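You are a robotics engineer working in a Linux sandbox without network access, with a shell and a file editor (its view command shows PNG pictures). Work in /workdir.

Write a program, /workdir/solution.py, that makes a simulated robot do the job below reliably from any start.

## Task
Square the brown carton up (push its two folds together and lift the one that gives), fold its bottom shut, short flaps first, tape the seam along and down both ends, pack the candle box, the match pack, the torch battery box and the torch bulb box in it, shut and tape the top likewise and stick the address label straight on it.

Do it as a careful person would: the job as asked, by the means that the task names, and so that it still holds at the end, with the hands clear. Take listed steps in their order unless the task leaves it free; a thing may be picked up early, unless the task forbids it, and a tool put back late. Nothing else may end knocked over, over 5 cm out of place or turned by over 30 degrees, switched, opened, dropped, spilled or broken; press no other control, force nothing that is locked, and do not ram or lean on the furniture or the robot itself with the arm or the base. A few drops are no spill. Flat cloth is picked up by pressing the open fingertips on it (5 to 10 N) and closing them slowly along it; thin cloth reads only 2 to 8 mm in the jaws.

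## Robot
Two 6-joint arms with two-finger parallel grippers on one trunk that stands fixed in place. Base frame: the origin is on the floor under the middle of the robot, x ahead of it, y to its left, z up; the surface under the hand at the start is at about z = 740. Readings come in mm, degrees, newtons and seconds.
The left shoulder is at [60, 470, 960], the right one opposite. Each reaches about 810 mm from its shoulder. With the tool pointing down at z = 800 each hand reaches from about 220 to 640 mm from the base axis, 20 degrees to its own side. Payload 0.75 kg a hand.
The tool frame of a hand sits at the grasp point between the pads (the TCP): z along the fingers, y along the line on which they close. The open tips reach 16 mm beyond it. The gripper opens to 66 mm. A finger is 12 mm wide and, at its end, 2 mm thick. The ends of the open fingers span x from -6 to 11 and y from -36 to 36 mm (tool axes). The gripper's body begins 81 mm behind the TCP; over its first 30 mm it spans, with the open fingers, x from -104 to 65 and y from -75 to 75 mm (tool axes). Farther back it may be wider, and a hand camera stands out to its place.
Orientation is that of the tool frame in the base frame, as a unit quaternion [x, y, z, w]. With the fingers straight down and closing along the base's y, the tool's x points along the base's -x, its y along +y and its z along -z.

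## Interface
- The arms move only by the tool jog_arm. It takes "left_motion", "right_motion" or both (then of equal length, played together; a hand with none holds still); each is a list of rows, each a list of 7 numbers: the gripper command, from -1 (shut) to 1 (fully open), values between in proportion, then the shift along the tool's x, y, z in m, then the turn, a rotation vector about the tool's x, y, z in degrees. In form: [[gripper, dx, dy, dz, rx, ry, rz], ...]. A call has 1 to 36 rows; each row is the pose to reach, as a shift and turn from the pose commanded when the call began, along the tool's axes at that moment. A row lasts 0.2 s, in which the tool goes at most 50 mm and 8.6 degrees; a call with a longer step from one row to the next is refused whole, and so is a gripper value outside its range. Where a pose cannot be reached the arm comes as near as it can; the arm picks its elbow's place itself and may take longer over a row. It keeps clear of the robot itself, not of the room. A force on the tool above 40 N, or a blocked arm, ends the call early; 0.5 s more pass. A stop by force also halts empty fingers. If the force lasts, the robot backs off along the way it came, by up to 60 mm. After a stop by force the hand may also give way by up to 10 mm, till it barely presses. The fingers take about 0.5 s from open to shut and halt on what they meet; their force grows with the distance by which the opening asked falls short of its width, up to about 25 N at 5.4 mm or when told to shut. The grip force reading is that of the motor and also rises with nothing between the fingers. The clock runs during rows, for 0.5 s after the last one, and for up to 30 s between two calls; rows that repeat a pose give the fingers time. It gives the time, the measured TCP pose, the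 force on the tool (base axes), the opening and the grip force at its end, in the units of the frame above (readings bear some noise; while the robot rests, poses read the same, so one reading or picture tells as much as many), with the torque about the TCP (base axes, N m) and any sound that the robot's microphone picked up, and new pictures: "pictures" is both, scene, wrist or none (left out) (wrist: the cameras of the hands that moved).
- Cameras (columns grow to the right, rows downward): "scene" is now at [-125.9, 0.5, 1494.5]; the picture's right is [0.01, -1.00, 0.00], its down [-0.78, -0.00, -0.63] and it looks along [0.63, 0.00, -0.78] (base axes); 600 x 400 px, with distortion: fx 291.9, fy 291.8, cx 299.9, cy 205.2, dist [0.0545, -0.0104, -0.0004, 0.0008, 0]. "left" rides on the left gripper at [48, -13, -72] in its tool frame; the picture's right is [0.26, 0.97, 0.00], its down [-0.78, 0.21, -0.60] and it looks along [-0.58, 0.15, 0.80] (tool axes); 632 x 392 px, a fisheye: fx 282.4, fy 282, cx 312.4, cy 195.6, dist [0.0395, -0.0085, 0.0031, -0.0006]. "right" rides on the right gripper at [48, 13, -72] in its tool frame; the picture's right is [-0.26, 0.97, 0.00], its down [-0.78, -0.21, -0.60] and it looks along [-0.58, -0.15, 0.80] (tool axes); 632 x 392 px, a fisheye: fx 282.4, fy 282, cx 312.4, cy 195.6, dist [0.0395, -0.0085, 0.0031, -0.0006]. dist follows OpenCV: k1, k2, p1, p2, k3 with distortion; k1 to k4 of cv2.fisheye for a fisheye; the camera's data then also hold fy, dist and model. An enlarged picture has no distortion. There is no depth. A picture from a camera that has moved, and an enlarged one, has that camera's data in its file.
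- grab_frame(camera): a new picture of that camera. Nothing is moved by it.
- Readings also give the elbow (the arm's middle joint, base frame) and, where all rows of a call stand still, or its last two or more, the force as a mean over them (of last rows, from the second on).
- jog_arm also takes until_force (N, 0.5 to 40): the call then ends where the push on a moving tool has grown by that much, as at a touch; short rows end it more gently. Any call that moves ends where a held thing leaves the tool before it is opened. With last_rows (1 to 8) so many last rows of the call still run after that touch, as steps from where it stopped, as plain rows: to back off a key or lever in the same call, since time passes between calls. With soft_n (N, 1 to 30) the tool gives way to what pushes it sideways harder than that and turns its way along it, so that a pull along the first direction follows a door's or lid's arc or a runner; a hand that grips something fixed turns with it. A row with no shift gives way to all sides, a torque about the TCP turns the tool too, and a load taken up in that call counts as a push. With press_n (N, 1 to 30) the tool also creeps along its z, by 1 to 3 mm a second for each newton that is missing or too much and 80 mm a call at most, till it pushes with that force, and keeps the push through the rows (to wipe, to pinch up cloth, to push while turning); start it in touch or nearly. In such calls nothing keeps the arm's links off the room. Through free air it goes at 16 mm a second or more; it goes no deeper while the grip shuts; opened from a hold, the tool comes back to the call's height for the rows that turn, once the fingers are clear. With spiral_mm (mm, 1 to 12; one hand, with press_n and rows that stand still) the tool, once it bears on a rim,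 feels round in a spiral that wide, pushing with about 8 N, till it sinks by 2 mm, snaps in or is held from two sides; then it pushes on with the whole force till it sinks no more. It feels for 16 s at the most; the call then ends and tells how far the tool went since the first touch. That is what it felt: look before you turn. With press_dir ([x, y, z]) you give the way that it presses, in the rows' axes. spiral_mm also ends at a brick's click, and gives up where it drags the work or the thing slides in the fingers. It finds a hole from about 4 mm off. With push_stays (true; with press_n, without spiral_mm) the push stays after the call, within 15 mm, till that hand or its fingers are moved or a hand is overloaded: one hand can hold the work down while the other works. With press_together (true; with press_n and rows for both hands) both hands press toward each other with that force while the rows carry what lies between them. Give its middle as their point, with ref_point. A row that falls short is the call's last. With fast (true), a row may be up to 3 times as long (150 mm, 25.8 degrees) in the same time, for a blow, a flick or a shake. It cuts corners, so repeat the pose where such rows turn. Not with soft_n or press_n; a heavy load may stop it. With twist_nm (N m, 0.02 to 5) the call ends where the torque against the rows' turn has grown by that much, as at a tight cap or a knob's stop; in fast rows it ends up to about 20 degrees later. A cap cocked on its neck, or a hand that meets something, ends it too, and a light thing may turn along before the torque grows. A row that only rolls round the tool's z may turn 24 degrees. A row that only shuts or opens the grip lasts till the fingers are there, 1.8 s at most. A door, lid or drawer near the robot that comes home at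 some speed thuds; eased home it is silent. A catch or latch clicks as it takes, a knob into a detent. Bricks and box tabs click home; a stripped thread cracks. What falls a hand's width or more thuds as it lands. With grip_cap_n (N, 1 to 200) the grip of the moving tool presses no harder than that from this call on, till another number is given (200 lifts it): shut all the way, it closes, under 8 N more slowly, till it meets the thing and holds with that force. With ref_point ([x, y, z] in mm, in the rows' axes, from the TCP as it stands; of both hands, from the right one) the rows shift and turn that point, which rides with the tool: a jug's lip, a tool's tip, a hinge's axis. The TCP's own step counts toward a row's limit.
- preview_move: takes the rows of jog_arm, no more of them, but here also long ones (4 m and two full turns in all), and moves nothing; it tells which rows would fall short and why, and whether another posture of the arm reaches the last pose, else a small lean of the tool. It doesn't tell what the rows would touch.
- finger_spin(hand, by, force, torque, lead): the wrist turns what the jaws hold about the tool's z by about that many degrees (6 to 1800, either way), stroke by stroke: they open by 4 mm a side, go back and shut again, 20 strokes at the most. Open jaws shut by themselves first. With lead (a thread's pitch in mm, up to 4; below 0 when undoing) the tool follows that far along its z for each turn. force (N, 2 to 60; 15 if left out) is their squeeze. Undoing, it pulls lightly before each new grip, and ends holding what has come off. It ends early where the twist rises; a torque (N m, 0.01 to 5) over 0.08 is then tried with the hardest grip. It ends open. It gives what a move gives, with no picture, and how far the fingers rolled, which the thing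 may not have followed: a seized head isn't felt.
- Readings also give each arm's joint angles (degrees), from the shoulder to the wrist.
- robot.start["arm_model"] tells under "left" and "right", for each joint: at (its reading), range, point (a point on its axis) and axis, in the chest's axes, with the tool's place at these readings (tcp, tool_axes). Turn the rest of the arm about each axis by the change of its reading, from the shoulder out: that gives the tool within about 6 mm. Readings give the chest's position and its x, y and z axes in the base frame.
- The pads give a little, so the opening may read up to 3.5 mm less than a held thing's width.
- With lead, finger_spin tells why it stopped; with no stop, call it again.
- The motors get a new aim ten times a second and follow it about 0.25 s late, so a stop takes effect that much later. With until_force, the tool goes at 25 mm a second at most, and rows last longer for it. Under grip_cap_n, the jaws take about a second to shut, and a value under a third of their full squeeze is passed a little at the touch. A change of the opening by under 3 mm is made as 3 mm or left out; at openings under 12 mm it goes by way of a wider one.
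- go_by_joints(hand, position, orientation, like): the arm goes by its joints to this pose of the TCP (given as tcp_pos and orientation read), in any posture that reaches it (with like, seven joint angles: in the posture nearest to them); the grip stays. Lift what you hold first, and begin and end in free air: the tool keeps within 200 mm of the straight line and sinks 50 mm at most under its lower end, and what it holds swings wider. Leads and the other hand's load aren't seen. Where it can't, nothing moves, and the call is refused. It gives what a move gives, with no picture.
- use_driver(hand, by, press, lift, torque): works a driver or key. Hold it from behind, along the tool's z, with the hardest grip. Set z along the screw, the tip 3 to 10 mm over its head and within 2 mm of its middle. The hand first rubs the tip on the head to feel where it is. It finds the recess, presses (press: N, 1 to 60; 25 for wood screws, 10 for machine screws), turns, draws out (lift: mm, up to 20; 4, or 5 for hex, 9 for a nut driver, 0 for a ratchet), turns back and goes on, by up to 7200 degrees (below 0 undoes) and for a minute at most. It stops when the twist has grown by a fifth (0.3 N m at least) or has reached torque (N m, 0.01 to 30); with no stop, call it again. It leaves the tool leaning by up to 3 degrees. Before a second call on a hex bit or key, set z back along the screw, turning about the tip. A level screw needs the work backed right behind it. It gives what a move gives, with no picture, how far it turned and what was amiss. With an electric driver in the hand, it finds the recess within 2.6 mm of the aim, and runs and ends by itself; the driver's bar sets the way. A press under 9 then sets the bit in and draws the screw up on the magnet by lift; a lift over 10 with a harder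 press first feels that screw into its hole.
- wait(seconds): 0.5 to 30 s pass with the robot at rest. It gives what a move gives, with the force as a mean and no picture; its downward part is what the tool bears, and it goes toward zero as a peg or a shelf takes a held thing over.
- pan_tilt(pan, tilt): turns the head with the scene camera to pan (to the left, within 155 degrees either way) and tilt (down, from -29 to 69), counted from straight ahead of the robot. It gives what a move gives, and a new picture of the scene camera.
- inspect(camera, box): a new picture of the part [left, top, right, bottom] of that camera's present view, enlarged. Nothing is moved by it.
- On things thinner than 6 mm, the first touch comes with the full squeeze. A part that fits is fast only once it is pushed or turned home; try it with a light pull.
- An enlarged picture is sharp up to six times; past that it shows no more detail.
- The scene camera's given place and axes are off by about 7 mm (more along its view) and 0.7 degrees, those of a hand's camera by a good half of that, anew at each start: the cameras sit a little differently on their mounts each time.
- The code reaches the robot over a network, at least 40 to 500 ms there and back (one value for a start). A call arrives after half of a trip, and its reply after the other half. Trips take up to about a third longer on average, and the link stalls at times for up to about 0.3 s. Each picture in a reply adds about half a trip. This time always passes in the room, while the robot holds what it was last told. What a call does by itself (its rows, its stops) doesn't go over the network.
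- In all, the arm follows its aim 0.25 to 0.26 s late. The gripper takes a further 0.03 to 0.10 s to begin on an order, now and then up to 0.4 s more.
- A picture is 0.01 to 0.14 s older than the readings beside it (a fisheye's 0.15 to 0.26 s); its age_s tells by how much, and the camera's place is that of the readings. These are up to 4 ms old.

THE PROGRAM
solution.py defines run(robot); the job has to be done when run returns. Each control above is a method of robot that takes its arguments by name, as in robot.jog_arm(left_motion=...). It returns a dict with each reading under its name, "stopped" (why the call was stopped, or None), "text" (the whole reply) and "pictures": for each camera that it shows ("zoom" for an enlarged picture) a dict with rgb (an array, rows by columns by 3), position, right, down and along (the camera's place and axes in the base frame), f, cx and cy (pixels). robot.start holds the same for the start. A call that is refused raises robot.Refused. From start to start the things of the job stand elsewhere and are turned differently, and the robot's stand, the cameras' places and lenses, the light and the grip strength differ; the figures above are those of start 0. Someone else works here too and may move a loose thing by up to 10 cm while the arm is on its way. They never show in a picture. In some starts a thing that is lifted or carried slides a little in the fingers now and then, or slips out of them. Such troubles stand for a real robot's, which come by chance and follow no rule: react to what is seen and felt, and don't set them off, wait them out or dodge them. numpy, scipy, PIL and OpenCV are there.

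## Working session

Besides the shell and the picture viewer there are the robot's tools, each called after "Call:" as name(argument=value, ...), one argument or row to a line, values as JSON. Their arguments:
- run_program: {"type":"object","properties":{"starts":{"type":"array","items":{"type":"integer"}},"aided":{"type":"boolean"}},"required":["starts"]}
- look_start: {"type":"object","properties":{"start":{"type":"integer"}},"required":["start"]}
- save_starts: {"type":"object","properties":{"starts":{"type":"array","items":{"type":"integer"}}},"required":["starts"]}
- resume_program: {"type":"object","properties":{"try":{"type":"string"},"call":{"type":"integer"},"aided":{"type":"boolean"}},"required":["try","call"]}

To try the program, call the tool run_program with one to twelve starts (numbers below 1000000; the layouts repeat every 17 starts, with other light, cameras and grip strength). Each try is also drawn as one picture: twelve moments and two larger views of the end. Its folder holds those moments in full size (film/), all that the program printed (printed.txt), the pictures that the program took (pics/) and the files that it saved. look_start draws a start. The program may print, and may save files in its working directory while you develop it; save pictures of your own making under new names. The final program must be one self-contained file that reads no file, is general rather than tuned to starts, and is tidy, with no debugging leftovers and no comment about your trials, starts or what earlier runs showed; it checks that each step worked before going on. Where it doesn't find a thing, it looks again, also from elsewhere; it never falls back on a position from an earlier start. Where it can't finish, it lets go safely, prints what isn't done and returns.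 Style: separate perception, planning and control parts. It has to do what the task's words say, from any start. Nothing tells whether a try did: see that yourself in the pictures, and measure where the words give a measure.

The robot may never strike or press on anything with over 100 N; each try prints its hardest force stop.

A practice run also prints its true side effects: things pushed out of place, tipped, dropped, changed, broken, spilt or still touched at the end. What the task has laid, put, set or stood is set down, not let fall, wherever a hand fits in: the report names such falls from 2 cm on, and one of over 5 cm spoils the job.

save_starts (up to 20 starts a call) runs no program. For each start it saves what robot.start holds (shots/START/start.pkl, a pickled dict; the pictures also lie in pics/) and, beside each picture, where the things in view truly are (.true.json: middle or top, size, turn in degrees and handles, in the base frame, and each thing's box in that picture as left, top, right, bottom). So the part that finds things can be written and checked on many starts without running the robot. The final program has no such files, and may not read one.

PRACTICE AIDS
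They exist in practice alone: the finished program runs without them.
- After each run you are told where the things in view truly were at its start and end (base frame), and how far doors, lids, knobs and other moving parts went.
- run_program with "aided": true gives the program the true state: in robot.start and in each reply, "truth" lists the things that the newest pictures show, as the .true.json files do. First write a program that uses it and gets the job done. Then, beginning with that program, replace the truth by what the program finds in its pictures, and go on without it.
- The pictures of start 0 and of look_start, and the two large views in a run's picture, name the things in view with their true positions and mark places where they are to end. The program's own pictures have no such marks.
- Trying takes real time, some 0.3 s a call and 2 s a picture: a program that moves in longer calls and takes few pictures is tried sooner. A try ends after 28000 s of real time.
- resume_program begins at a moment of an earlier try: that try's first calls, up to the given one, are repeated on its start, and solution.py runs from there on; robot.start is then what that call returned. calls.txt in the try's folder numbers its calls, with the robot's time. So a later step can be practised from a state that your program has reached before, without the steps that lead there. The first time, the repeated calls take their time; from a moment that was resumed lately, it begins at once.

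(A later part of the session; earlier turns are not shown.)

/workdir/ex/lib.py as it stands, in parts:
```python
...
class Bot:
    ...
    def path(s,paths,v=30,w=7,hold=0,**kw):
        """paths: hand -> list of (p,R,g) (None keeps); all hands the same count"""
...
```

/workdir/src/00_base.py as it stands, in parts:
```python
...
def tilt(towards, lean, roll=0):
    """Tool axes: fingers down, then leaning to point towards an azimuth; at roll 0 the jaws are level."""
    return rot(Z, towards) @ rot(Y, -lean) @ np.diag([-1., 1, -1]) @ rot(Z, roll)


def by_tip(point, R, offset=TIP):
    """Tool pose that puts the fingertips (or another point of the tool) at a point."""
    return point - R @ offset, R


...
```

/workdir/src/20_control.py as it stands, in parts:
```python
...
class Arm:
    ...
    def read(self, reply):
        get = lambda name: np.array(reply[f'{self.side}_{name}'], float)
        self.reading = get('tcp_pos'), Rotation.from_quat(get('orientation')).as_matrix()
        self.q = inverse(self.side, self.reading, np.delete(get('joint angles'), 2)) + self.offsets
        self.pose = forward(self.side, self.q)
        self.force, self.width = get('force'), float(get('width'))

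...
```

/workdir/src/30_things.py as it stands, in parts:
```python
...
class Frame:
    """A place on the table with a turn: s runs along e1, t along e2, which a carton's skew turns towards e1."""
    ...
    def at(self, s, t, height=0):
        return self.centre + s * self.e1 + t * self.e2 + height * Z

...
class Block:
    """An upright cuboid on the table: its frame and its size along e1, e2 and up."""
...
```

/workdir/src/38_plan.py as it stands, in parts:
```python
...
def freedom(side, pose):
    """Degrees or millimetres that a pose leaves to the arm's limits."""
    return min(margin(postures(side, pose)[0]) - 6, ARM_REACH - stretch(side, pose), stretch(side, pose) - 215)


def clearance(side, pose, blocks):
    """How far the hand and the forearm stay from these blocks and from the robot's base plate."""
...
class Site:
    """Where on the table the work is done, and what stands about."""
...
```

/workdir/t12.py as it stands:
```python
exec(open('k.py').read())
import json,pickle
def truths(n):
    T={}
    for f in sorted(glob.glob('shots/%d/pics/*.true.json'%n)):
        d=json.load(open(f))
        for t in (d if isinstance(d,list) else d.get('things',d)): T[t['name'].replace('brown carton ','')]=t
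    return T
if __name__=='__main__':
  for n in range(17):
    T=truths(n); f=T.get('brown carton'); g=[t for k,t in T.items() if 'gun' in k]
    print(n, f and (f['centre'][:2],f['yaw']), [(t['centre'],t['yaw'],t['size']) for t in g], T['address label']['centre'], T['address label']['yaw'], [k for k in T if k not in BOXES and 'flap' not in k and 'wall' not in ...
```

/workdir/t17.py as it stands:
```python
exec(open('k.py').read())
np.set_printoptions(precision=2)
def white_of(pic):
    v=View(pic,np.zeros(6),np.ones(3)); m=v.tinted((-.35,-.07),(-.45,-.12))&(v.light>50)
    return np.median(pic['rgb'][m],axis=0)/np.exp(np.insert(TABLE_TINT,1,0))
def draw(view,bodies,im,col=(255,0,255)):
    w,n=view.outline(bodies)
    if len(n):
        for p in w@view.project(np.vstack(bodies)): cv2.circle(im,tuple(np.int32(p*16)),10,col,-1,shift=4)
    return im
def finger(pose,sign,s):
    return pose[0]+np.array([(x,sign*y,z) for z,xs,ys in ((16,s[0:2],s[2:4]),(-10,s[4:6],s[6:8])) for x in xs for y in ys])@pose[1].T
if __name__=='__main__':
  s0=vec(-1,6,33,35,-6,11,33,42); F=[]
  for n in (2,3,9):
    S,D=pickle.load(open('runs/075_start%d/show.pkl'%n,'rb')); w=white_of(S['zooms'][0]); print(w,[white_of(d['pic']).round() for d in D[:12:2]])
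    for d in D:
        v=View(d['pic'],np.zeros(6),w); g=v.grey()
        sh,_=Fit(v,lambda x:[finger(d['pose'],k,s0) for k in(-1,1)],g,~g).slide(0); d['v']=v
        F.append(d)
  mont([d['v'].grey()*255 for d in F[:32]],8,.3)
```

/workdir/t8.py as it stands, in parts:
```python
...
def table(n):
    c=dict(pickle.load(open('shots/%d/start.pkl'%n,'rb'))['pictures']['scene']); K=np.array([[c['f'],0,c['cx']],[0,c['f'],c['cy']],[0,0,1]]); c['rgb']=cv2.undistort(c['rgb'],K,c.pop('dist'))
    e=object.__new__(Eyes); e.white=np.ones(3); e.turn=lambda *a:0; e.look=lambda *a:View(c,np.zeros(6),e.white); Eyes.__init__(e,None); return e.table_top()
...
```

```bash
cd /workdir && ls runs | tail -5 && grep -n "roll\|gun\|lean\|press" runs/097_start7/log.txt | cut -c1-170 | tail -120
```

```text
093_start7
094_start7
095_start7
096_start7
097_start7
13:   #492 [] bbf=90; btf=-41; bw=92; carton (412,-152,792) y-48 t90; ftf=-46; gun (448,-636,769) y-8 t0; rbf=92; rtf=5; rw=87
22:   #529 [] bbf=90; btf=-41; bw=92; carton (408,-144,792) y-48 t90; ftf=-46; gun (448,-636,769) y-8 t0; rbf=89; rtf=4; rw=87
31:   #560 [] bbf=90; btf=-41; bw=92; carton (408,-144,792) y-48 t90; ftf=-46; gun (448,-636,769) y-8 t0; rbf=89; rtf=4; rw=87
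40:   #589 [] bbf=90; btf=-41; bw=92; carton (408,-144,792) y-48 t90; ftf=-46; gun (448,-636,769) y-8 t0; rbf=89; rtf=4; rw=87
82:      press (338,-226,862) (2,5,3) (4,1,5)
83:      press (338,-226,861) (2,5,4) (5,2,4)
84:      press (338,-226,859) (2,5,4) (3,-1,5)
85:      press (338,-226,859) (2,5,6) (-2,-6,10)
86:      press (338,-226,859) (2,5,8) (-4,-6,10)
87:      press (338,-226,858) (3,5,10) (-7,-8,14)
88:#681 lean 12 r p(338,-226,858) e(0,0,0) F(-2,-3,7) w0.0
97:      press (338,-137,863) (-4,-1,-4) (1,-4,9)
98:      press (338,-137,863) (-4,-1,-2) (-1,2,10)
99:      press (338,-138,862) (-4,-1,0) (-2,4,11)
100:      press (338,-138,862) (-4,-2,2) (-3,6,13)
101:      press (338,-139,862) (-4,-2,4) (-1,4,13)
102:      press (338,-140,862) (-4,-3,6) (-2,1,13)
103:      press (339,-140,862) (-3,-3,8) (-2,7,15)
104:#706 lean 5 l p(336,-141,862) e(-3,-1,0) F(-2,4,11) w0.0
105:#706 pressed l p(336,-141,862) e(-3,-1,0) F(-2,4,11) w0.0 | r p(338,-226,859) e(0,0,0) F(1,-1,6) w0.0
108:      press (316,-155,863) (0,-2,3) (-2,7,10)
109:      press (316,-156,863) (0,-3,5) (-1,8,11)
110:      press (315,-157,862) (0,-4,6) (-2,7,13)
111:      press (315,-158,862) (0,-5,8) (-2,7,12)
112:      press (315,-159,862) (0,-6,10) (0,-2,12)
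113:      press (315,-160,862) (0,-7,12) (-1,-3,13)
114:      press (315,-160,862) (-1,-7,14) (0,2,15)
115:      press (315,-161,862) (-1,-8,16) (-2,2,16)
116:#718 lean 14 l p(315,-161,863) e(0,0,0) F(-3,8,18) w49.1
121:   #724 see tape gun (447,-636,-9) q0.82 0.03 | (448,-636,769) -8.0 t0
122:#730 gun r p(405,-647,764) e(-2,1,-2) F(-3,1,4) w22.1
123:#731 gun r p(402,-652,1027) e(-4,-4,-9) F(2,-2,-10) w21.8
124:   #732 see carton (357,-191,-41,-2,88,88,90,90) q1.00 0.01 | bbf=90; btf=90; bw=92; carton (411,-127,792) y-41 t90; ftf=90; lbf=89; ltf=91; lw=87; gun (449,-642,1018
125:bbf=90; btf=90; bw=92; carton (411,-127,792) y-41 t90; ftf=90; lbf=89; ltf=91; lw=87; gun (551,-371,1024) y130 t91; rtf=94
126:#735 lean 18 l p(315,-161,862) e(0,0,0) F(0,-2,18) w49.1
127:   roll -139 -62 40 -> -133.7 -57.9 y 0.6 (-9,-1,-3) w 22.4
128:   roll -139 -58 40 -> -132.2 -54.6 y 0.3 (8,-3,-10) w 22.4
129:   roll -139 -44 40 -> -131.9 -40.9 y -0.5 (5,-3,-12) w 22.4
130:   roll -139 -30 40 -> -132.1 -26.0 y -0.5 (5,-2,-11) w 22.4
131:   roll -139 -16 40 -> -131.1 -11.9 y -1.4 (6,-3,-12) w 22.5
132:   roll -139 -7 40 -> -131.0 -1.7 y -0.0 (6,-3,-11) w 22.5
133:   roll -139 -4 40 -> -131.1 0.2 y 1.0 (6,-3,-11) w 22.5
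134:   roll -139 -1 40 -> -130.9 3.4 y 0.7 (6,-3,-11) w 22.5
135:   roll -139 2 40 -> -129.5 11.1 y 1.1 (5,-3,-8) w 22.6
136:   roll -139 5 40 -> -124.4 17.1 y 1.5 (4,-2,-8) w 22.5
137:   roll -139 8 40 -> -118.2 20.5 y 1.5 (7,0,-10) w 22.5
138:   roll -113 17 40 -> -117.1 13.5 y -8.0 (15,-3,-4) w 21.8
139:   roll -111 13 30 -> -115.4 12.6 y -7.5 (14,-2,0) w 21.8
140:   roll -111 13 18 -> -116.1 12.3 y -4.4 (11,-2,2) w 22.1
141:   roll -111 12 6 -> -115.1 13.7 y 0.3 (10,1,2) w 22.2
142:   #762 [] btf=90; bw=92; carton (411,-127,792) y-41 t90; fbf=90; ftf=90; lbf=89; ltf=91; lw=87; gun (485,-310,989) y139 t90; rtf=94
143:   roll -97 14 5 -> -103.9 14.0 y -0.2 (11,1,3) w 22.2
144:   roll -79 14 4 -> -85.4 14.1 y -0.4 (10,3,3) w 22.2
145:   roll -61 14 2 -> -67.2 14.4 y -1.0 (10,2,2) w 22.2
146:   roll -43 14 1 -> -47.7 14.7 y 0.6 (9,4,2) w 22.2
147:   roll -25 15 0 -> -28.8 14.8 y 0.8 (10,4,1) w 22.2
148:   #768 [] btf=90; bw=92; carton (411,-127,792) y-41 t90; fbf=90; ftf=90; lbf=89; ltf=91; lw=87; gun (411,-244,995) y140 t90; rtf=94
149:   roll -11 15 -1 -> -13.8 15.3 y 1.1 (9,5,0) w 22.2
150:   roll 6 15 -2 -> 3.1 15.2 y 0.0 (8,4,1) w 22.2
151:   roll 23 15 -4 -> 21.7 15.4 y -0.2 (8,5,-1) w 22.2
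152:   roll 40 15 -5 -> 40.8 15.5 y 0.6 (6,5,-1) w 22.2
153:      press (394,-138,864) (-1,1,-4) (4,-4,0)
154:      press (393,-138,859) (-1,0,-7) (-8,10,6)
155:      press (393,-139,859) (-1,-1,-5) (-8,10,6)
156:      press (393,-140,859) (-1,-1,-3) (-7,9,6)
157:      press (394,-141,858) (0,-2,-1) (-7,8,6)
158:      press (395,-141,858) (0,-3,1) (-8,10,7)
159:      press (395,-142,858) (1,-3,3) (-8,9,7)
160:      press (396,-143,858) (1,-4,5) (-7,9,7)
161:      press (397,-144,858) (2,-5,7) (-3,5,7)
162:      press (397,-144,858) (3,-5,8) (-5,6,8)
163:      press (397,-144,858) (3,-5,10) (-4,5,10)
164:      press (397,-144,858) (2,-6,12) (-6,7,10)
165:      press (397,-145,858) (2,-6,14) (-5,7,11)
166:      press (397,-146,858) (3,-7,16) (-6,6,12)
167:#794 lean 16 l p(398,-148,858) e(1,-2,0) F(-5,7,22) w0.0
168:   roll 61 15 -7 -> 60.8 15.8 y -1.5 (-2,-4,-5) w 22.2
169:   roll 80 16 -8 -> 82.6 15.8 y -0.3 (-4,-7,-5) w 22.1
170:   roll 100 16 -10 -> 104.4 15.6 y 0.3 (-2,-7,-5) w 22.1
171:   #798 [] btf=90; carton (411,-127,792) y-41 t90; fbf=90; ftf=90; lbf=89; ltf=90; lw=87; gun (297,-144,1002) y-37 t91; rtf=94; rw=87
172:   roll 138 -4 -70 -> 134.8 -2.6 y -0.2 (0,-8,-2) w 22.5
173:   roll 138 -8 -70 -> 134.2 -4.6 y -0.7 (-2,-7,-1) w 22.5
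174:   roll 138 -24 -70 -> 133.7 -20.6 y -1.2 (-3,-1,0) w 22.6
175:   roll 138 -40 -67 -> 131.3 -37.3 y -1.3 (-6,15,-9) w 22.8
176:   roll 138 -56 -63 -> 129.6 -54.1 y 0.2 (-6,14,-10) w 22.9
177:   roll 138 -56 -56 -> 127.5 -52.9 y 2.5 (-4,14,-10) w 22.9
178:   roll 138 -56 -48 -> 124.7 -51.2 y 2.4 (-3,12,-9) w 22.9
179:   roll 138 -56 -40 -> 127.3 -48.3 y 3.6 (-5,12,-7) w 22.9
180:   #818 [] btf=90; carton (411,-127,792) y-41 t90; fbf=90; ftf=90; lbf=89; ltf=90; lw=87; gun (167,-34,1010) y-40 t91; rtf=94; rw=87
181:   #828 [] btf=90; carton (411,-127,792) y-41 t90; fbf=90; ftf=90; lbf=89; ltf=90; lw=87; gun (475,-641,769) y-9 t0; rtf=94
182:   #829 [] btf=90; carton (411,-127,792) y-41 t90; fbf=90; ftf=90; lbf=89; ltf=90; lw=87; gun (475,-641,769) y-9 t0; rtf=94
188:   #843 [] carton (411,-127,792) y-41 t90; fbf=90; ftf=90; lbf=89; ltf=90; lw=87; gun (475,-641,769) y-9 t0; rbf=89; rtf=94
190:   #845 [] carton (411,-127,792) y-41 t90; fbf=90; ftf=90; lbf=89; ltf=90; lw=87; gun (475,-641,769) y-9 t0; rbf=89; rtf=94
192:   #847 [] btf=90; carton (411,-127,792) y-41 t90; fbf=90; ftf=90; lbf=89; ltf=90; lw=87; gun (475,-641,769) y-9 t0; rtf=94
195:   #849 [] btf=90; carton (411,-127,792) y-41 t90; fbf=90; ftf=90; lbf=89; ltf=90; lw=87; gun (475,-641,769) y-9 t0; rtf=94
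198:   #851 [] btf=90; carton (411,-127,792) y-41 t90; fbf=90; ftf=90; lbf=89; ltf=90; lw=87; gun (475,-641,769) y-9 t0; rtf=94
201:   #853 [] btf=90; carton (411,-127,792) y-41 t90; fbf=90; ftf=90; lbf=89; ltf=90; lw=87; gun (475,-641,769) y-9 t0; rtf=94
```

```bash
cd /workdir && grep -n "roll\|gun" runs/087_start7/log.txt | cut -c1-150 | tail -50; sed -n 1,60p runs/097_start7/log.txt | cut -c1-200
```

```text
1:   #276 see tape gun (440,-628,-8) q0.81 0.03 | (442,-627,769) -6.0 t0
2:#282 gun r p(397,-643,766) e(-3,-3,0) F(-5,2,4) w22.0
3:#283 gun r p(398,-632,1028) e(-2,9,-8) F(2,-2,-10) w21.8
4:   #284 see carton (370,-183,-41,3,88,88,90,90) q0.91 0.02 | bbf=90; bw=92; carton (312,-246,871) y-40 t90; fbf=90; lbf=90; lw=87; gun (444,-618,101
5:bbf=90; bw=92; carton (312,-246,871) y-40 t90; fbf=90; lbf=90; lw=87; gun (568,-354,1085) y134 t91; rbf=96; rw=87
6:   roll -137 -62 40 -> -132.3 -58.1 y -1.5 (-13,-2,-5) w 22.2
7:   roll -137 -58 40 -> -131.6 -55.5 y -1.7 (-2,-2,-8) w 22.2
8:   roll -137 -44 40 -> -130.8 -38.9 y 0.5 (4,-3,-10) w 22.4
9:   roll -137 -30 40 -> -130.6 -27.7 y 0.5 (7,-3,-11) w 22.4
10:   roll -137 -16 40 -> -129.8 -14.1 y 0.2 (6,-3,-11) w 22.4
11:   roll -137 -7 40 -> -129.8 -4.4 y 0.2 (6,-3,-10) w 22.4
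12:   roll -137 -4 40 -> -129.5 -0.5 y 0.5 (6,-3,-10) w 22.4
13:   roll -137 -1 40 -> -129.4 1.4 y 0.3 (7,-3,-9) w 22.4
14:   roll -137 2 40 -> -129.4 5.9 y 0.6 (6,-3,-10) w 22.4
15:   roll -137 5 40 -> -128.4 11.2 y 1.1 (6,-3,-9) w 22.4
16:   roll -137 8 40 -> -123.7 17.7 y 1.2 (9,-2,-7) w 22.4
17:   roll -137 11 40 -> -119.9 21.7 y 0.5 (5,-1,-7) w 22.4
18:   roll -115 19 40 -> -116.4 15.6 y -5.6 (19,-3,1) w 21.8
19:   roll -113 16 30 -> -116.3 13.8 y -6.5 (14,-2,3) w 22.0
20:   roll -113 14 18 -> -116.1 12.5 y -3.8 (12,0,6) w 22.4
21:   roll -113 12 6 -> -115.4 13.9 y -1.4 (11,1,7) w 22.5
22:   #318 [] bbf=90; bw=92; carton (313,-244,871) y-40 t90; fbf=90; lbf=91; lw=88; gun (502,-298,1065) y140 t90; rbf=96; rw=88
23:   roll -97 14 5 -> -101.6 14.4 y 0.1 (10,2,6) w 22.5
24:   roll -79 14 4 -> -82.4 14.7 y 1.1 (11,2,6) w 22.5
25:   roll -61 15 2 -> -62.8 14.8 y 0.3 (10,2,8) w 22.5
26:   roll -43 15 1 -> -43.2 15.1 y -0.8 (10,4,5) w 22.5
27:   roll -25 15 0 -> -24.7 15.4 y 0.9 (9,4,6) w 22.5
28:   #324 [] bbf=90; bw=92; carton (313,-244,871) y-40 t90; fbf=90; lbf=91; lw=88; gun (426,-229,1071) y138 t90; rbf=96; rw=88
29:   roll -4 15 -2 -> 0.1 15.7 y 1.7 (9,4,6) w 22.5
30:   roll 16 16 -3 -> 22.3 16.1 y -0.7 (8,4,6) w 22.5
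31:   roll 35 16 -5 -> 43.4 16.2 y -0.1 (7,5,6) w 22.5
32:   roll 55 16 -7 -> 65.9 16.5 y -3.0 (-1,-3,-1) w 22.5
33:   roll 75 17 -8 -> 88.2 16.7 y 0.6 (-3,-6,-2) w 22.5
34:   roll 95 17 -10 -> 112.4 16.1 y -0.4 (-2,-6,-1) w 22.5
35:   #333 [] bbf=90; btf=3; bw=92; carton (308,-239,878) y-40 t90; fbf=90; lbf=91; lw=88; gun (310,-131,1077) y-70 t89; rbf=96
37:   roll 133 -4 -70 -> 127.4 -8.5 y -4.8 (0,-10,-4) w 23.0
38:   roll 133 -8 -70 -> 126.9 -10.3 y -2.8 (0,-8,-3) w 23.0
39:   roll 133 -24 -70 -> 126.7 -27.4 y -1.4 (-4,0,-1) w 23.1
40:   roll 133 -40 -67 -> 125.8 -41.5 y -0.0 (-5,16,-8) w 23.1
41:   roll 133 -56 -63 -> 124.4 -57.2 y -0.9 (-6,17,-8) w 23.1
42:   roll 133 -56 -56 -> 121.9 -56.3 y 1.0 (-4,16,-6) w 23.1
43:   roll 133 -56 -48 -> 120.1 -54.0 y 2.2 (-4,15,-6) w 23.1
44:   roll 133 -56 -40 -> 124.7 -51.4 y 1.9 (-5,15,-2) w 23.1
45:   #363 [] bbf=90; btf=1; bw=92; carton (313,-244,871) y-40 t90; fbf=90; lbf=91; lw=88; gun (185,-27,1087) y-40 t90; rbf=95; rw=88
46:   #375 [] bbf=90; btf=1; bw=92; carton (313,-244,871) y-40 t90; fbf=90; lbf=91; lw=88; gun (451,-635,769) y-9 t0; rbf=95
47:   #376 [] bbf=90; btf=1; bw=92; carton (313,-244,871) y-40 t90; fbf=90; lbf=91; lw=88; gun (451,-635,769) y-9 t0; rbf=95
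== resync @442
   #444 see torch bulb box (465,219,-6) q0.95 0.08 | (463,220,757) -5.0 t0
#449 took torch bulb box l p(466,220,767) e(1,2,1) F(1,1,5) w38.6
#454 set l p(267,77,769) e(-1,1,2) F(1,-1,6) w38.6
   #459 see torch bulb box (276,133,-20) q0.99 0.03 | (274,134,757) -20.0 t0
   #462 see torch bulb box (276,134,-21) q0.99 0.04 | (274,134,757) -20.0 t0
#466 took torch bulb box l p(275,135,765) e(-1,1,-1) F(0,2,2) w38.6
#470 set l p(267,75,770) e(0,0,2) F(1,-2,3) w38.6
   #475 see torch bulb box (266,74,-21) q1.00 0.04 | (265,75,757) -20.0 t0
#482 took torch bulb box r p(265,73,761) e(-2,-2,-5) F(2,7,3) w38.7
   #483 see carton (353,-210,-48,-2,-4,4,-43,-50) q0.96 0.00 | bbf=90; bw=92; carton (412,-152,792) y-48 t90; fbf=90; ftf=-46; lbf=89; lw=87; rbf=92
#488 set r p(334,-187,776) e(0,1,0) F(1,2,4) w38.7
   #492 [] bbf=90; btf=-41; bw=92; carton (412,-152,792) y-48 t90; ftf=-46; gun (448,-636,769) y-8 t0; rbf=92; rtf=5; rw=87
torch bulb box (-27,5,23) 0.48425928830033627 7
   #494 see candle box (301,341,92) q0.99 0.00 | (299,341,758) 92.0 t0
#498 took candle box l p(303,340,766) e(2,-1,-3) F(0,0,3) w49.7
#505 set l p(268,74,771) e(0,-1,2) F(1,-2,2) w49.7
   #510 see candle box (268,77,-21) q1.00 0.00 | (267,77,758) -21.0 t0
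#517 took candle box r p(268,76,769) e(0,-1,0) F(-1,-5,4) w49.8
   #518 see carton (353,-209,-48,-2,-4,5,-43,-50) q0.96 0.01 | bbf=90; bw=92; carton (412,-152,792) y-48 t90; fbf=90; ftf=-46; lbf=89; lw=87; rbf=92
#525 set r p(369,-227,781) e(1,-1,2) F(2,1,3) w49.8
   #529 [] bbf=90; btf=-41; bw=92; carton (408,-144,792) y-48 t90; ftf=-46; gun (448,-636,769) y-8 t0; rbf=89; rtf=4; rw=87
candle box (21,1,25) 0.4766557191377956 7
   #531 see match pack (438,320,99) q0.73 0.08 | (435,321,755) -81.0 t0
#536 took match pack l p(439,322,762) e(1,2,0) F(1,0,3) w50.4
#541 set l p(267,76,768) e(-1,1,4) F(-2,3,9) w50.4
   #546 see match pack (267,79,-21) q0.83 0.03 | (266,80,755) 160.0 t0
#550 took match pack r p(266,80,757) e(-2,-1,-5) F(0,1,2) w50.6
   #551 see carton (349,-202,-48,-2,-4,4,-43,-50) q0.95 0.01 | bbf=90; bw=92; carton (408,-144,792) y-48 t90; fbf=90; ftf=-46; lbf=89; lw=87; rbf=89
#556 set r p(328,-227,810) e(0,0,2) F(1,1,3) w50.6
   #560 [] bbf=90; btf=-41; bw=92; carton (408,-144,792) y-48 t90; ftf=-46; gun (448,-636,769) y-8 t0; rbf=89; rtf=4; rw=87
match pack (4,-30,59) 181.31672479548405 2
   #562 see torch battery box (398,57,-83) q1.00 0.01 | (397,58,755) -83.0 t0
#566 took torch battery box l p(400,57,760) e(-1,0,-3) F(-8,10,4) w53.8
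#571 set l p(268,77,766) e(0,-1,2) F(1,-2,2) w53.8
   #576 see torch battery box (268,77,-20) q1.00 0.01 | (267,78,755) -21.0 t0
#580 took torch battery box r p(267,75,761) e(0,-1,-2) F(2,4,3) w53.8
   #581 see carton (349,-202,-48,-1,-4,3,-43,-50) q0.95 0.00 | bbf=90; bw=92; carton (408,-144,792) y-48 t90; fbf=90; ftf=-46; lbf=89; lw=87; rbf=89
#585 set r p(381,-177,809) e(0,1,0) F(2,2,2) w53.8
   #589 [] bbf=90; btf=-41; bw=92; carton (408,-144,792) y-48 t90; ftf=-46; gun (448,-636,769) y-8 t0; rbf=89; rtf=4; rw=87
torch battery box (1,43,59) -0.6668305368130234 2
== pack @589
   #593 see carton (349,-202,-48,-2,-4,3,-43,-49) q0.96 0.01 | btf=-41; bw=92; carton (408,-144,792) y-48 t90; ftf=-46; lbf=89; lw=87; rbf=89; rtf=4; rw=87
   (20,68,5) [('(4,-2,1)', -2), ('(2,1,0)', 0)] btf=-41 carton (411,-149,792) y-49 t90 ftf=-46 lbf=89 ltf=3 lw=87 rbf=89 rtf=21
   (40,66,5) [('(4,-2,3)', 3), ('(-1,4,-5)', -3)] btf=-41 carton (410,-147,792) y-49 t90 ftf=-46 lbf=89 lw=87 rbf=89 rtf=37
   (60,60,5) [('(-3,0,0)', 6), ('(-1,0,-1)', -2)] btf=-41 carton (410,-147,792) y-49 t90 ftf=-46 lbf=89 lw=87 rbf=89 rtf=62
   (80,52,5) [('(-6,1,0)', 6), ('(-1,-2,1)', -2)] carton (410,-147,792) y-49 t90 fbf=90 ftf=-46 lbf=89 lw=87 rbf=89 rtf=81
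   #605 see carton (349,-203,-49,-1,-4,80,-43,-49) q0.95 0.01 | btf=-41; bw=92; carton (410,-147,792) y-49 t90; fbf=90; ftf=-46; ltf=1; lw=87; rbf=89; rtf=81; rw=87
#606 crease r p(427,-258,827) e(1,-2,2) F(2,0,6) w65.7
  !#608 stopped in row 2 (right hand): the held thing left the tool; the commanded pose is now the measured one []
  !#609 stopped in row 2 (right hand): the held thing left the tool; the commanded pose is now the measured one []
#609 crease r p(438,-271,825) e(0,0,0) F(2,2,-2) w18.5
   #610 [] bbf=90; bw=92; carton (410,-147,793) y-49 t90; fbf=90; ftf=-46; ltf=1; lw=87; rbf=89; rtf=155; rw=87
   #611 see carton (349,-203,-49,-1,-4,88,-43,-49) q0.95 0.01 | bbf=90; bw=92; carton (410,-147,793) y-49 t90; fbf=90; ftf=-46; ltf=1; lw=87; rbf=89; rtf=155; rw=87
   (20,68,5) [('(0,-3,-1)', 0)] bbf=90 carton (412,-150,792) y-50 t90 fbf=90 ftf=-46 ltf=18 lw=87 rbf=89 rtf=155
   (40,66,5) [('(-2,-4,-1)', 1)] bbf=90 carton (412,-150,792) y-50 t90 fbf=90 ftf=-46 ltf=36 lw=87 rbf=89 rtf=155
   (60,60,5) [('(1,-3,4)', 3)] btf=-41 carton (412,-150,792) y-50 t90 fbf=90 ftf=-46 lbf=89 ltf=52 lw=87 rbf=89 rtf=155
   (80,52,5) [('(1,0,1)', 9)] carton (412,-150,792) y-50 t90 fbf=90 ftf=-46 lbf=89 ltf=77 lw=87 rbf=89 rtf=155
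   (100,50,5) [('(0,2,-2)', 7)] carton (412,-150,792) y-50 t90 fbf=90 ftf=-46 lbf=89 ltf=103 lw=87 rbf=89 rtf=155
   (114,48,5) [('(0,3,1)', 2)] carton (412,-149,792) y-50 t90 fbf=90 ftf=-46 lbf=89 ltf=116 lw=87 rbf=89 rtf=155
```

```bash
cd /workdir && ls runs/097_start7 | grep -v "^s0" ; cat runs/097_start7/printed.txt | tail -30 | cut -c1-250; tail -3 runs/097_start7/calls.txt; cat k.py | head -40
```

```text
calls.txt
film
film.png
log.txt
pics
printed.txt
solution.py
state_close_long_flaps.pkl
state_fold_short_flaps.pkl
state_pack.pkl
state_resync.pkl
state_take_label.pkl
state_tape_seam.pkl
851 1754.2 s inspect
852 1757.3 s jog_arm
853 1757.8 s inspect
import glob
for f in sorted(glob.glob('/workdir/src/*.py')): exec(open(f).read())
np.set_printoptions(precision=1, suppress=True, linewidth=200)
def ok(side,pose,flip=False):
    q=postures(side,pose)[flip]; d=np.linalg.norm(pose[0]-HAND*pose[1][:,2]-SHOULDER[side])
    return round(min(margin(q),(598-d))), q.round().astype(int)
import pickle
def mont(ims,cols,scale=1,name='m.png'):
    ims=[cv2.resize(np.ascontiguousarray(i if i.ndim==3 else np.dstack([i]*3)).astype(np.uint8),None,fx=scale,fy=scale,interpolation=cv2.INTER_AREA if scale<=1 else cv2.INTER_CUBIC) for i in ims]
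    h=max(i.shape[0] for i in ims); w=max(i.shape[1] for i in ims); W=np.zeros((h*((len(ims)+cols-1)//cols),w*cols,3),np.uint8)
    for k,i in enumerate(ims): W[k//cols*h:k//cols*h+i.shape[0],k%cols*w:k%cols*w+i.shape[1]]=i
    cv2.imwrite(name,W[...,::-1])
```

```bash
cd /workdir && python3 -c "
import json,glob
f=glob.glob('shots/7/pics/*scene*.true.json')+glob.glob('shots/7/*scene*.true.json')
print(f)
d=json.load(open(f[0]))
for t in (d if isinstance(d,list) else d['things']): print(t)
" | cut -c1-330
```

```text
['shots/7/pics/000_scene.true.json']
{'name': 'brown carton', 'centre': [330.0, -265.0, 742.0], 'size': [230.0, 101.0, 4.0], 'yaw': -90.0, 'tilt': 0, 'foot_top_z': [740.0, 743.0]}
{'name': 'candle box', 'centre': [289.0, 45.0, 758.0], 'size': [50.0, 115.0, 36.0], 'yaw': -2.0, 'tilt': 0, 'foot_top_z': [740.0, 776.0], 'box': [213, 223, 256, 252]}
{'name': 'brown carton inside', 'top': [285.0, -265.0, 823.0], 'size': [218.0, 148.0], 'yaw': -90.0}
{'name': 'match pack', 'centre': [525.0, -58.0, 755.0], 'size': [52.0, 74.0, 30.0], 'yaw': 92.0, 'tilt': 0, 'foot_top_z': [740.0, 770.0], 'box': [241, 161, 262, 186]}
{'name': 'torch battery box', 'centre': [397.0, 58.0, 755.0], 'size': [54.0, 60.0, 31.0], 'yaw': -83.0, 'tilt': 0, 'foot_top_z': [740.0, 771.0], 'box': [213, 199, 237, 223]}
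{'name': 'torch bulb box', 'centre': [463.0, 220.0, 757.0], 'size': [40.0, 70.0, 34.0], 'yaw': -5.0, 'tilt': 0, 'foot_top_z': [740.0, 774.0], 'box': [156, 197, 184, 217]}
{'name': 'address label', 'centre': [541.0, 89.0, 815.0], 'size': [76.0, 114.0, 0.0], 'yaw': -95.0, 'tilt': 0, 'foot_top_z': [814.0, 816.0], 'box': [191, 154, 216, 184]}
{'name': 'brown carton left wall', 'centre': [330.0, -230.0, 748.0], 'moves': 'turns', 'axis': [-1.0, 0.01, 0.0], 'pivot': [329.0, -310.0, 749.0], 'now': 2.0, 'shut_open': [90.0, 0.0], 'box': [289, 188, 344, 224]}
{'name': 'brown carton left top flap', 'centre': [417.0, -231.0, 748.0], 'handles': [[450.0, -231.0, 748.0]], 'moves': 'turns', 'axis': [0.01, 1.0, -0.03], 'pivot': [377.0, -231.0, 748.0], 'now': 0.0, 'shut_open': [90.0, 0.0], 'box': [283, 171, 332, 200]}
{'name': 'brown carton left bottom flap', 'centre': [243.0, -230.0, 748.0], 'handles': [[210.0, -255.0, 749.0]], 'moves': 'turns', 'axis': [-0.01, -1.0, 0.03], 'pivot': [283.0, -230.0, 748.0], 'now': 0.0, 'shut_open': [90.0, 0.0], 'box': [298, 210, 352, 241]}
{'name': 'brown carton front top flap', 'centre': [421.0, -266.0, 742.0], 'handles': [[453.0, -267.0, 742.0]], 'moves': 'turns', 'axis': [-0.01, -1.0, 0.0], 'pivot': [380.0, -266.0, 742.0], 'now': 0.0, 'shut_open': [90.0, 0.0], 'box': [283, 172, 333, 200]}
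{'name': 'brown carton front bottom flap', 'centre': [238.0, -265.0, 742.0], 'handles': [[206.0, -227.0, 742.0]], 'moves': 'turns', 'axis': [0.01, 1.0, 0.0], 'pivot': [279.0, -265.0, 742.0], 'now': 0.0, 'shut_open': [90.0, 0.0], 'box': [298, 212, 353, 239]}
{'name': 'label feeder', 'centre': [566.0, 87.0, 777.0], 'size': [120.0, 118.0, 75.0], 'yaw': -95.0, 'tilt': 0, 'foot_top_z': [740.0, 815.0], 'box': [185, 149, 227, 191]}
{'name': 'brown carton back wall', 'centre': [328.0, -425.0, 751.0], 'moves': 'turns', 'axis': [-1.0, 0.01, 0.0], 'pivot': [327.0, -540.0, 749.0], 'now': 178.0, 'shut_open': [90.0, 0.0], 'box': [333, 172, 408, 212]}
{'name': 'brown carton back top flap', 'centre': [420.0, -426.0, 751.0], 'handles': [[452.0, -426.0, 751.0]], 'moves': 'turns', 'axis': [0.01, 1.0, 0.0], 'pivot': [379.0, -426.0, 751.0], 'now': 0.0, 'shut_open': [90.0, 0.0], 'box': [326, 156, 393, 187]}
{'name': 'brown carton back bottom flap', 'centre': [237.0, -425.0, 751.0], 'handles': [[204.0, -462.0, 751.0]], 'moves': 'turns', 'axis': [-0.01, -1.0, 0.0], 'pivot': [278.0, -425.0, 751.0], 'now': 0.0, 'shut_open': [90.0, 0.0], 'box': [346, 194, 417, 226]}
```

```bash
cd /workdir && cat t20.py | head -40; cat t8.py | head -40
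```

```text
exec(open('t17.py').read().split("if __name__")[0]); exec(open('t9.py').read().split("import pickle")[1].split("if __name__")[0])
def cuboid(f,size,z0=0): return np.array([f.at(s*size[0],t*size[1],z) for s in(-.5,.5) for t in(-.5,.5) for z in(z0,z0+size[2])])
print([tuple(pickle.load(open('shots/%d/start.pkl'%n,'rb'))['chest position']) for n in (2,3,9)])
DATA=[]
for n in (2,3,9):
    m,o,w=pickle.load(open('runs/075_start%d/mount.pkl'%n,'rb')); S,D=pickle.load(open('runs/075_start%d/show.pkl'%n,'rb')); O=[]; B=[]
    for d in D:
        v=View(d['pic'],np.zeros(6),w); O+=[(v,d['side'],d['q'],k,px,tau(d['side'],d['q'])) for k,px in find_fingertips(v,d['pose']).items()]
    v=View(S['zooms'][1],m,w)
    for k in BOXES:
        if 'bulb' in k: continue
        t=S['truth'][k]; tb=v.table(); F=Fit(v,lambda x:[cuboid(Frame(x[:2],x[2]),BOXES[k])],~tb&~v.card()&~v.grey(),tb)
        x=F.refine((*t['centre'][:2],t['yaw']),(10,10,10)); B.append((v,vec(*t['centre']),v.project(vec(*x[:2],t['centre'][2]))))
    DATA.append((O,B))
def res(x,sg,truth):
    g=x[57:]; r=[]
    for i,(O,B) in enumerate(DATA):
        y=x[19*i:19*i+19]
        for v,side,q,k,px,T in O:
            v.place(y[:6]); p,R=forward(side,q+(y[6:12] if side=='left' else y[12:18])+T*np.r_[0,g[3:8]]+np.tanh(T/.02)*np.r_[0,g[8:13]]); t=p+R@(vec(3.5,(2*k-1)*(34.1+g[1]),16)+g[:3]*(1,0,1))
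            r+=list(((v.project(t)-v.middle)*(1+y[18]/100)+v.middle-px)/v.pixels_per_mm(t)/.5)
        for v,t,px in B:
            v.place(y[:6]); r+=list(((v.project(t)-v.middle)*(1+y[18]/100)+v.middle-px)/v.pixels_per_mm(t)/.5*truth)
    return np.r_[r,x/sg]
for name,f,g in (('plain',.001,[.001]*13),('f',1,[.001]*13),('tip',.001,[3]*3+[.001]*10),('all',1,[3]*3+[.3,.3,1,1,1]+[.5]*5)):
    sg=np.r_[np.tile(np.r_[[.7]*3,[9]*3,[1,.7,.7,1.5,1,1.5]*2,f],3),g]
    r=least_squares(res,np.zeros(70),args=(sg,1),loss='soft_l1',f_scale=1.5,x_scale=sg,max_nfev=15); print(name,round(r.cost,1),r.x[57:]); print(r.x[:57].reshape(3,-1))
exec(open('t12.py').read().split("if __name__")[0])
import time,sys
rng=np.random.default_rng(int(sys.argv[1]) if len(sys.argv)>1 else 0)
def table(n):
    c=dict(pickle.load(open('shots/%d/start.pkl'%n,'rb'))['pictures']['scene']); K=np.array([[c['f'],0,c['cx']],[0,c['f'],c['cy']],[0,0,1]]); c['rgb']=cv2.undistort(c['rgb'],K,c.pop('dist'))
    e=object.__new__(Eyes); e.white=np.ones(3); e.turn=lambda *a:0; e.look=lambda *a:View(c,np.zeros(6),e.white); Eyes.__init__(e,None); return e.table_top()
for n in range(17):
    T=truths(n); L=T['address label']; F=Frame(L['centre'],L['yaw']); t0=time.time()
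    site=Site(table(n),Block(Frame(F.at(0,14),F.yaw),(122,146,76)))
    for k in BOXES:
        if k in T: site.boxes[k]=Block(Frame(T[k]['centre']+rng.normal(0,2,3),T[k]['yaw']),BOXES[k])
    o=['%d %d'%(site.work.centre[0],max(y for y in range(600) if site.on_table([(400,y)],0)))]
    for _ in range(12):
        names=sorted(site.in_the_way(),key=lambda k:-site.boxes[k].frame.centre[1])
        if not names: break
        k=next((k for k in names if site.plan_clearing(k)),None)
        if k is None:
            k=next((k for k in names if k not in site.at_relay() and site.plan_drag(k)),None)
            if k is None: o.append('STUCK %s'%[(k,site.boxes[k].frame.centre[:2],round(site.boxes[k].frame.yaw)) for k in names]); break
            sd,sh=site.plan_drag(k); site.boxes[k].frame.centre+=sh; o.append('DRAG %s %s%s'%(k.split()[-2][:4],sd[0],sh[:2])); continue
        g,pl=site.plan_clearing(k); site.boxes[k]=Block(pl,BOXES[k]); o.append('%s:%s%d/%d/%d>%d,%d'%(k.split()[-2][:4],g.side[0],g.lean,g.turn,g.cant,*pl.centre[:2]))
    for k in sorted(PACKING,key=lambda k:k not in site.at_relay()):
        if k not in site.boxes: continue
        p=site.plan_relay(k)
        if not p: o.append('NORELAY '+k); del site.boxes[k]; continue
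        b=Block(p[1],BOXES[k]); del site.boxes[k]
        if not any(g.is_free(g.taking(b),site.blocks()+site.carton_blocks(),0) for g in [Grasp('right',e,PACKING[k][3]) for e in(1,-1)]): o.append('NORIGHT '+k)
    print(n,' '.join(o),'%.0fs'%(time.time()-t0))
```

```bash
cd /workdir && cat > t21.py <<'E'
exec(open('t8.py').read().split("for n in range(17)")[0])
import os
if not os.path.exists('sites.pkl'): pickle.dump([(table(n),truths(n)) for n in range(17)],open('sites.pkl','wb'))
for n,(tb,T) in enumerate(pickle.load(open('sites.pkl','rb'))):
    L=T['address label']; F=Frame(L['centre'],L['yaw']); site=Site(tb,Block(Frame(F.at(0,14),F.yaw),(122,146,76)))
    C=Block(site.work,(240,170,108)); G=T.get('red tape gun',{})
    o=[]
    for turn,dip,roll in ((0,20,90),(0,20,-90),(-20,20,90),(-20,20,-90),(0,32,90),(0,32,-90)):
        ps=[by_tip(F.at(0,-40-b,75),tilt(F.yaw+90+turn,90-dip,roll)) for b in (0,45)]
        lay=[by_tip(site.work.at(-40,28,107+h),tilt(site.work.yaw+turn,90-d,roll)) for h,d in ((0,25),(80,10))]
        o.append('%d/%d/%d'%(min(clearance('left',p,[C]) for p in ps),min(freedom('left',p) for p in ps),min(freedom('left',p) for p in lay)))
    print(n,L['centre'][:2],L['yaw'],'edge',round(tb[:,0].min()),'gun',G.get('centre',[0,0])[:2],G.get('yaw'),' '.join(o))
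E
python3 t21.py
```

```text
0 [535.0, 50.0] -90.0 edge 226 gun [0, 0] None 5/12/16 26/13/16 24/19/-4 55/19/-5 12/16/16 25/16/16
1 [517.0, 196.0] -67.0 edge 236 gun [0, 0] None 49/18/16 61/18/16 57/24/-4 57/25/-5 58/23/16 73/24/16
2 [573.0, 160.0] -67.0 edge 262 gun [0, 0] None 53/10/16 58/10/16 53/18/-6 93/19/-7 51/14/16 52/15/16
3 [535.0, 50.0] -90.0 edge 238 gun [0, 0] None 5/12/16 26/13/16 24/19/-4 55/19/-5 12/16/16 25/16/16
4 [535.0, 0.0] -90.0 edge 240 gun [454.0, -713.0] 5.0 -22/5/16 -7/6/16 -10/14/-4 28/14/-5 -1/9/16 8/6/16
5 [506.0, 84.0] -74.0 edge 219 gun [0, 0] None -3/9/16 13/10/16 10/18/-4 42/19/-5 9/14/16 10/15/16
6 [612.0, 143.0] -96.0 edge 286 gun [0, 0] None 87/18/15 130/19/15 120/3/-10 139/2/-9 93/22/15 137/23/15
7 [541.0, 89.0] -95.0 edge 227 gun [0, 0] None 41/18/16 64/19/16 62/22/-4 82/21/-5 46/23/16 68/23/16
8 [518.0, 92.0] -68.0 edge 217 gun [0, 0] None -3/6/16 11/6/16 9/16/-4 36/16/-5 24/10/16 16/11/16
9 [535.0, 50.0] -90.0 edge 245 gun [0, 0] None 5/12/16 26/13/16 24/19/-4 55/19/-5 12/16/16 25/16/16
10 [558.0, 154.0] -82.0 edge 233 gun [0, 0] None 55/18/16 90/19/16 79/23/-4 91/24/-5 62/23/16 94/23/16
11 [440.0, 162.0] -94.0 edge 209 gun [462.0, -585.0] 13.0 20/28/16 20/29/16 11/23/-4 22/22/-5 40/35/16 40/35/16
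12 [504.0, 223.0] -83.0 edge 211 gun [0, 0] None 37/27/16 36/27/16 36/25/-4 37/24/-5 66/33/16 66/33/16
13 [485.0, 50.0] -90.0 edge 202 gun [0, 0] None 6/15/16 22/16/16 22/22/-4 22/22/-5 7/20/16 25/20/16
14 [585.0, 50.0] -90.0 edge 287 gun [0, 0] None -3/9/15 36/9/15 33/15/-10 62/16/-10 26/12/15 40/8/15
15 [516.0, 227.0] -83.0 edge 199 gun [0, 0] None 49/26/16 48/27/16 48/23/-4 49/22/-5 66/32/16 66/33/16
16 [622.0, 75.0] -72.0 edge 237 gun [0, 0] None 10/-5/16 12/-4/16 37/7/-4 51/8/-5 41/-2/16 51/-2/16
```

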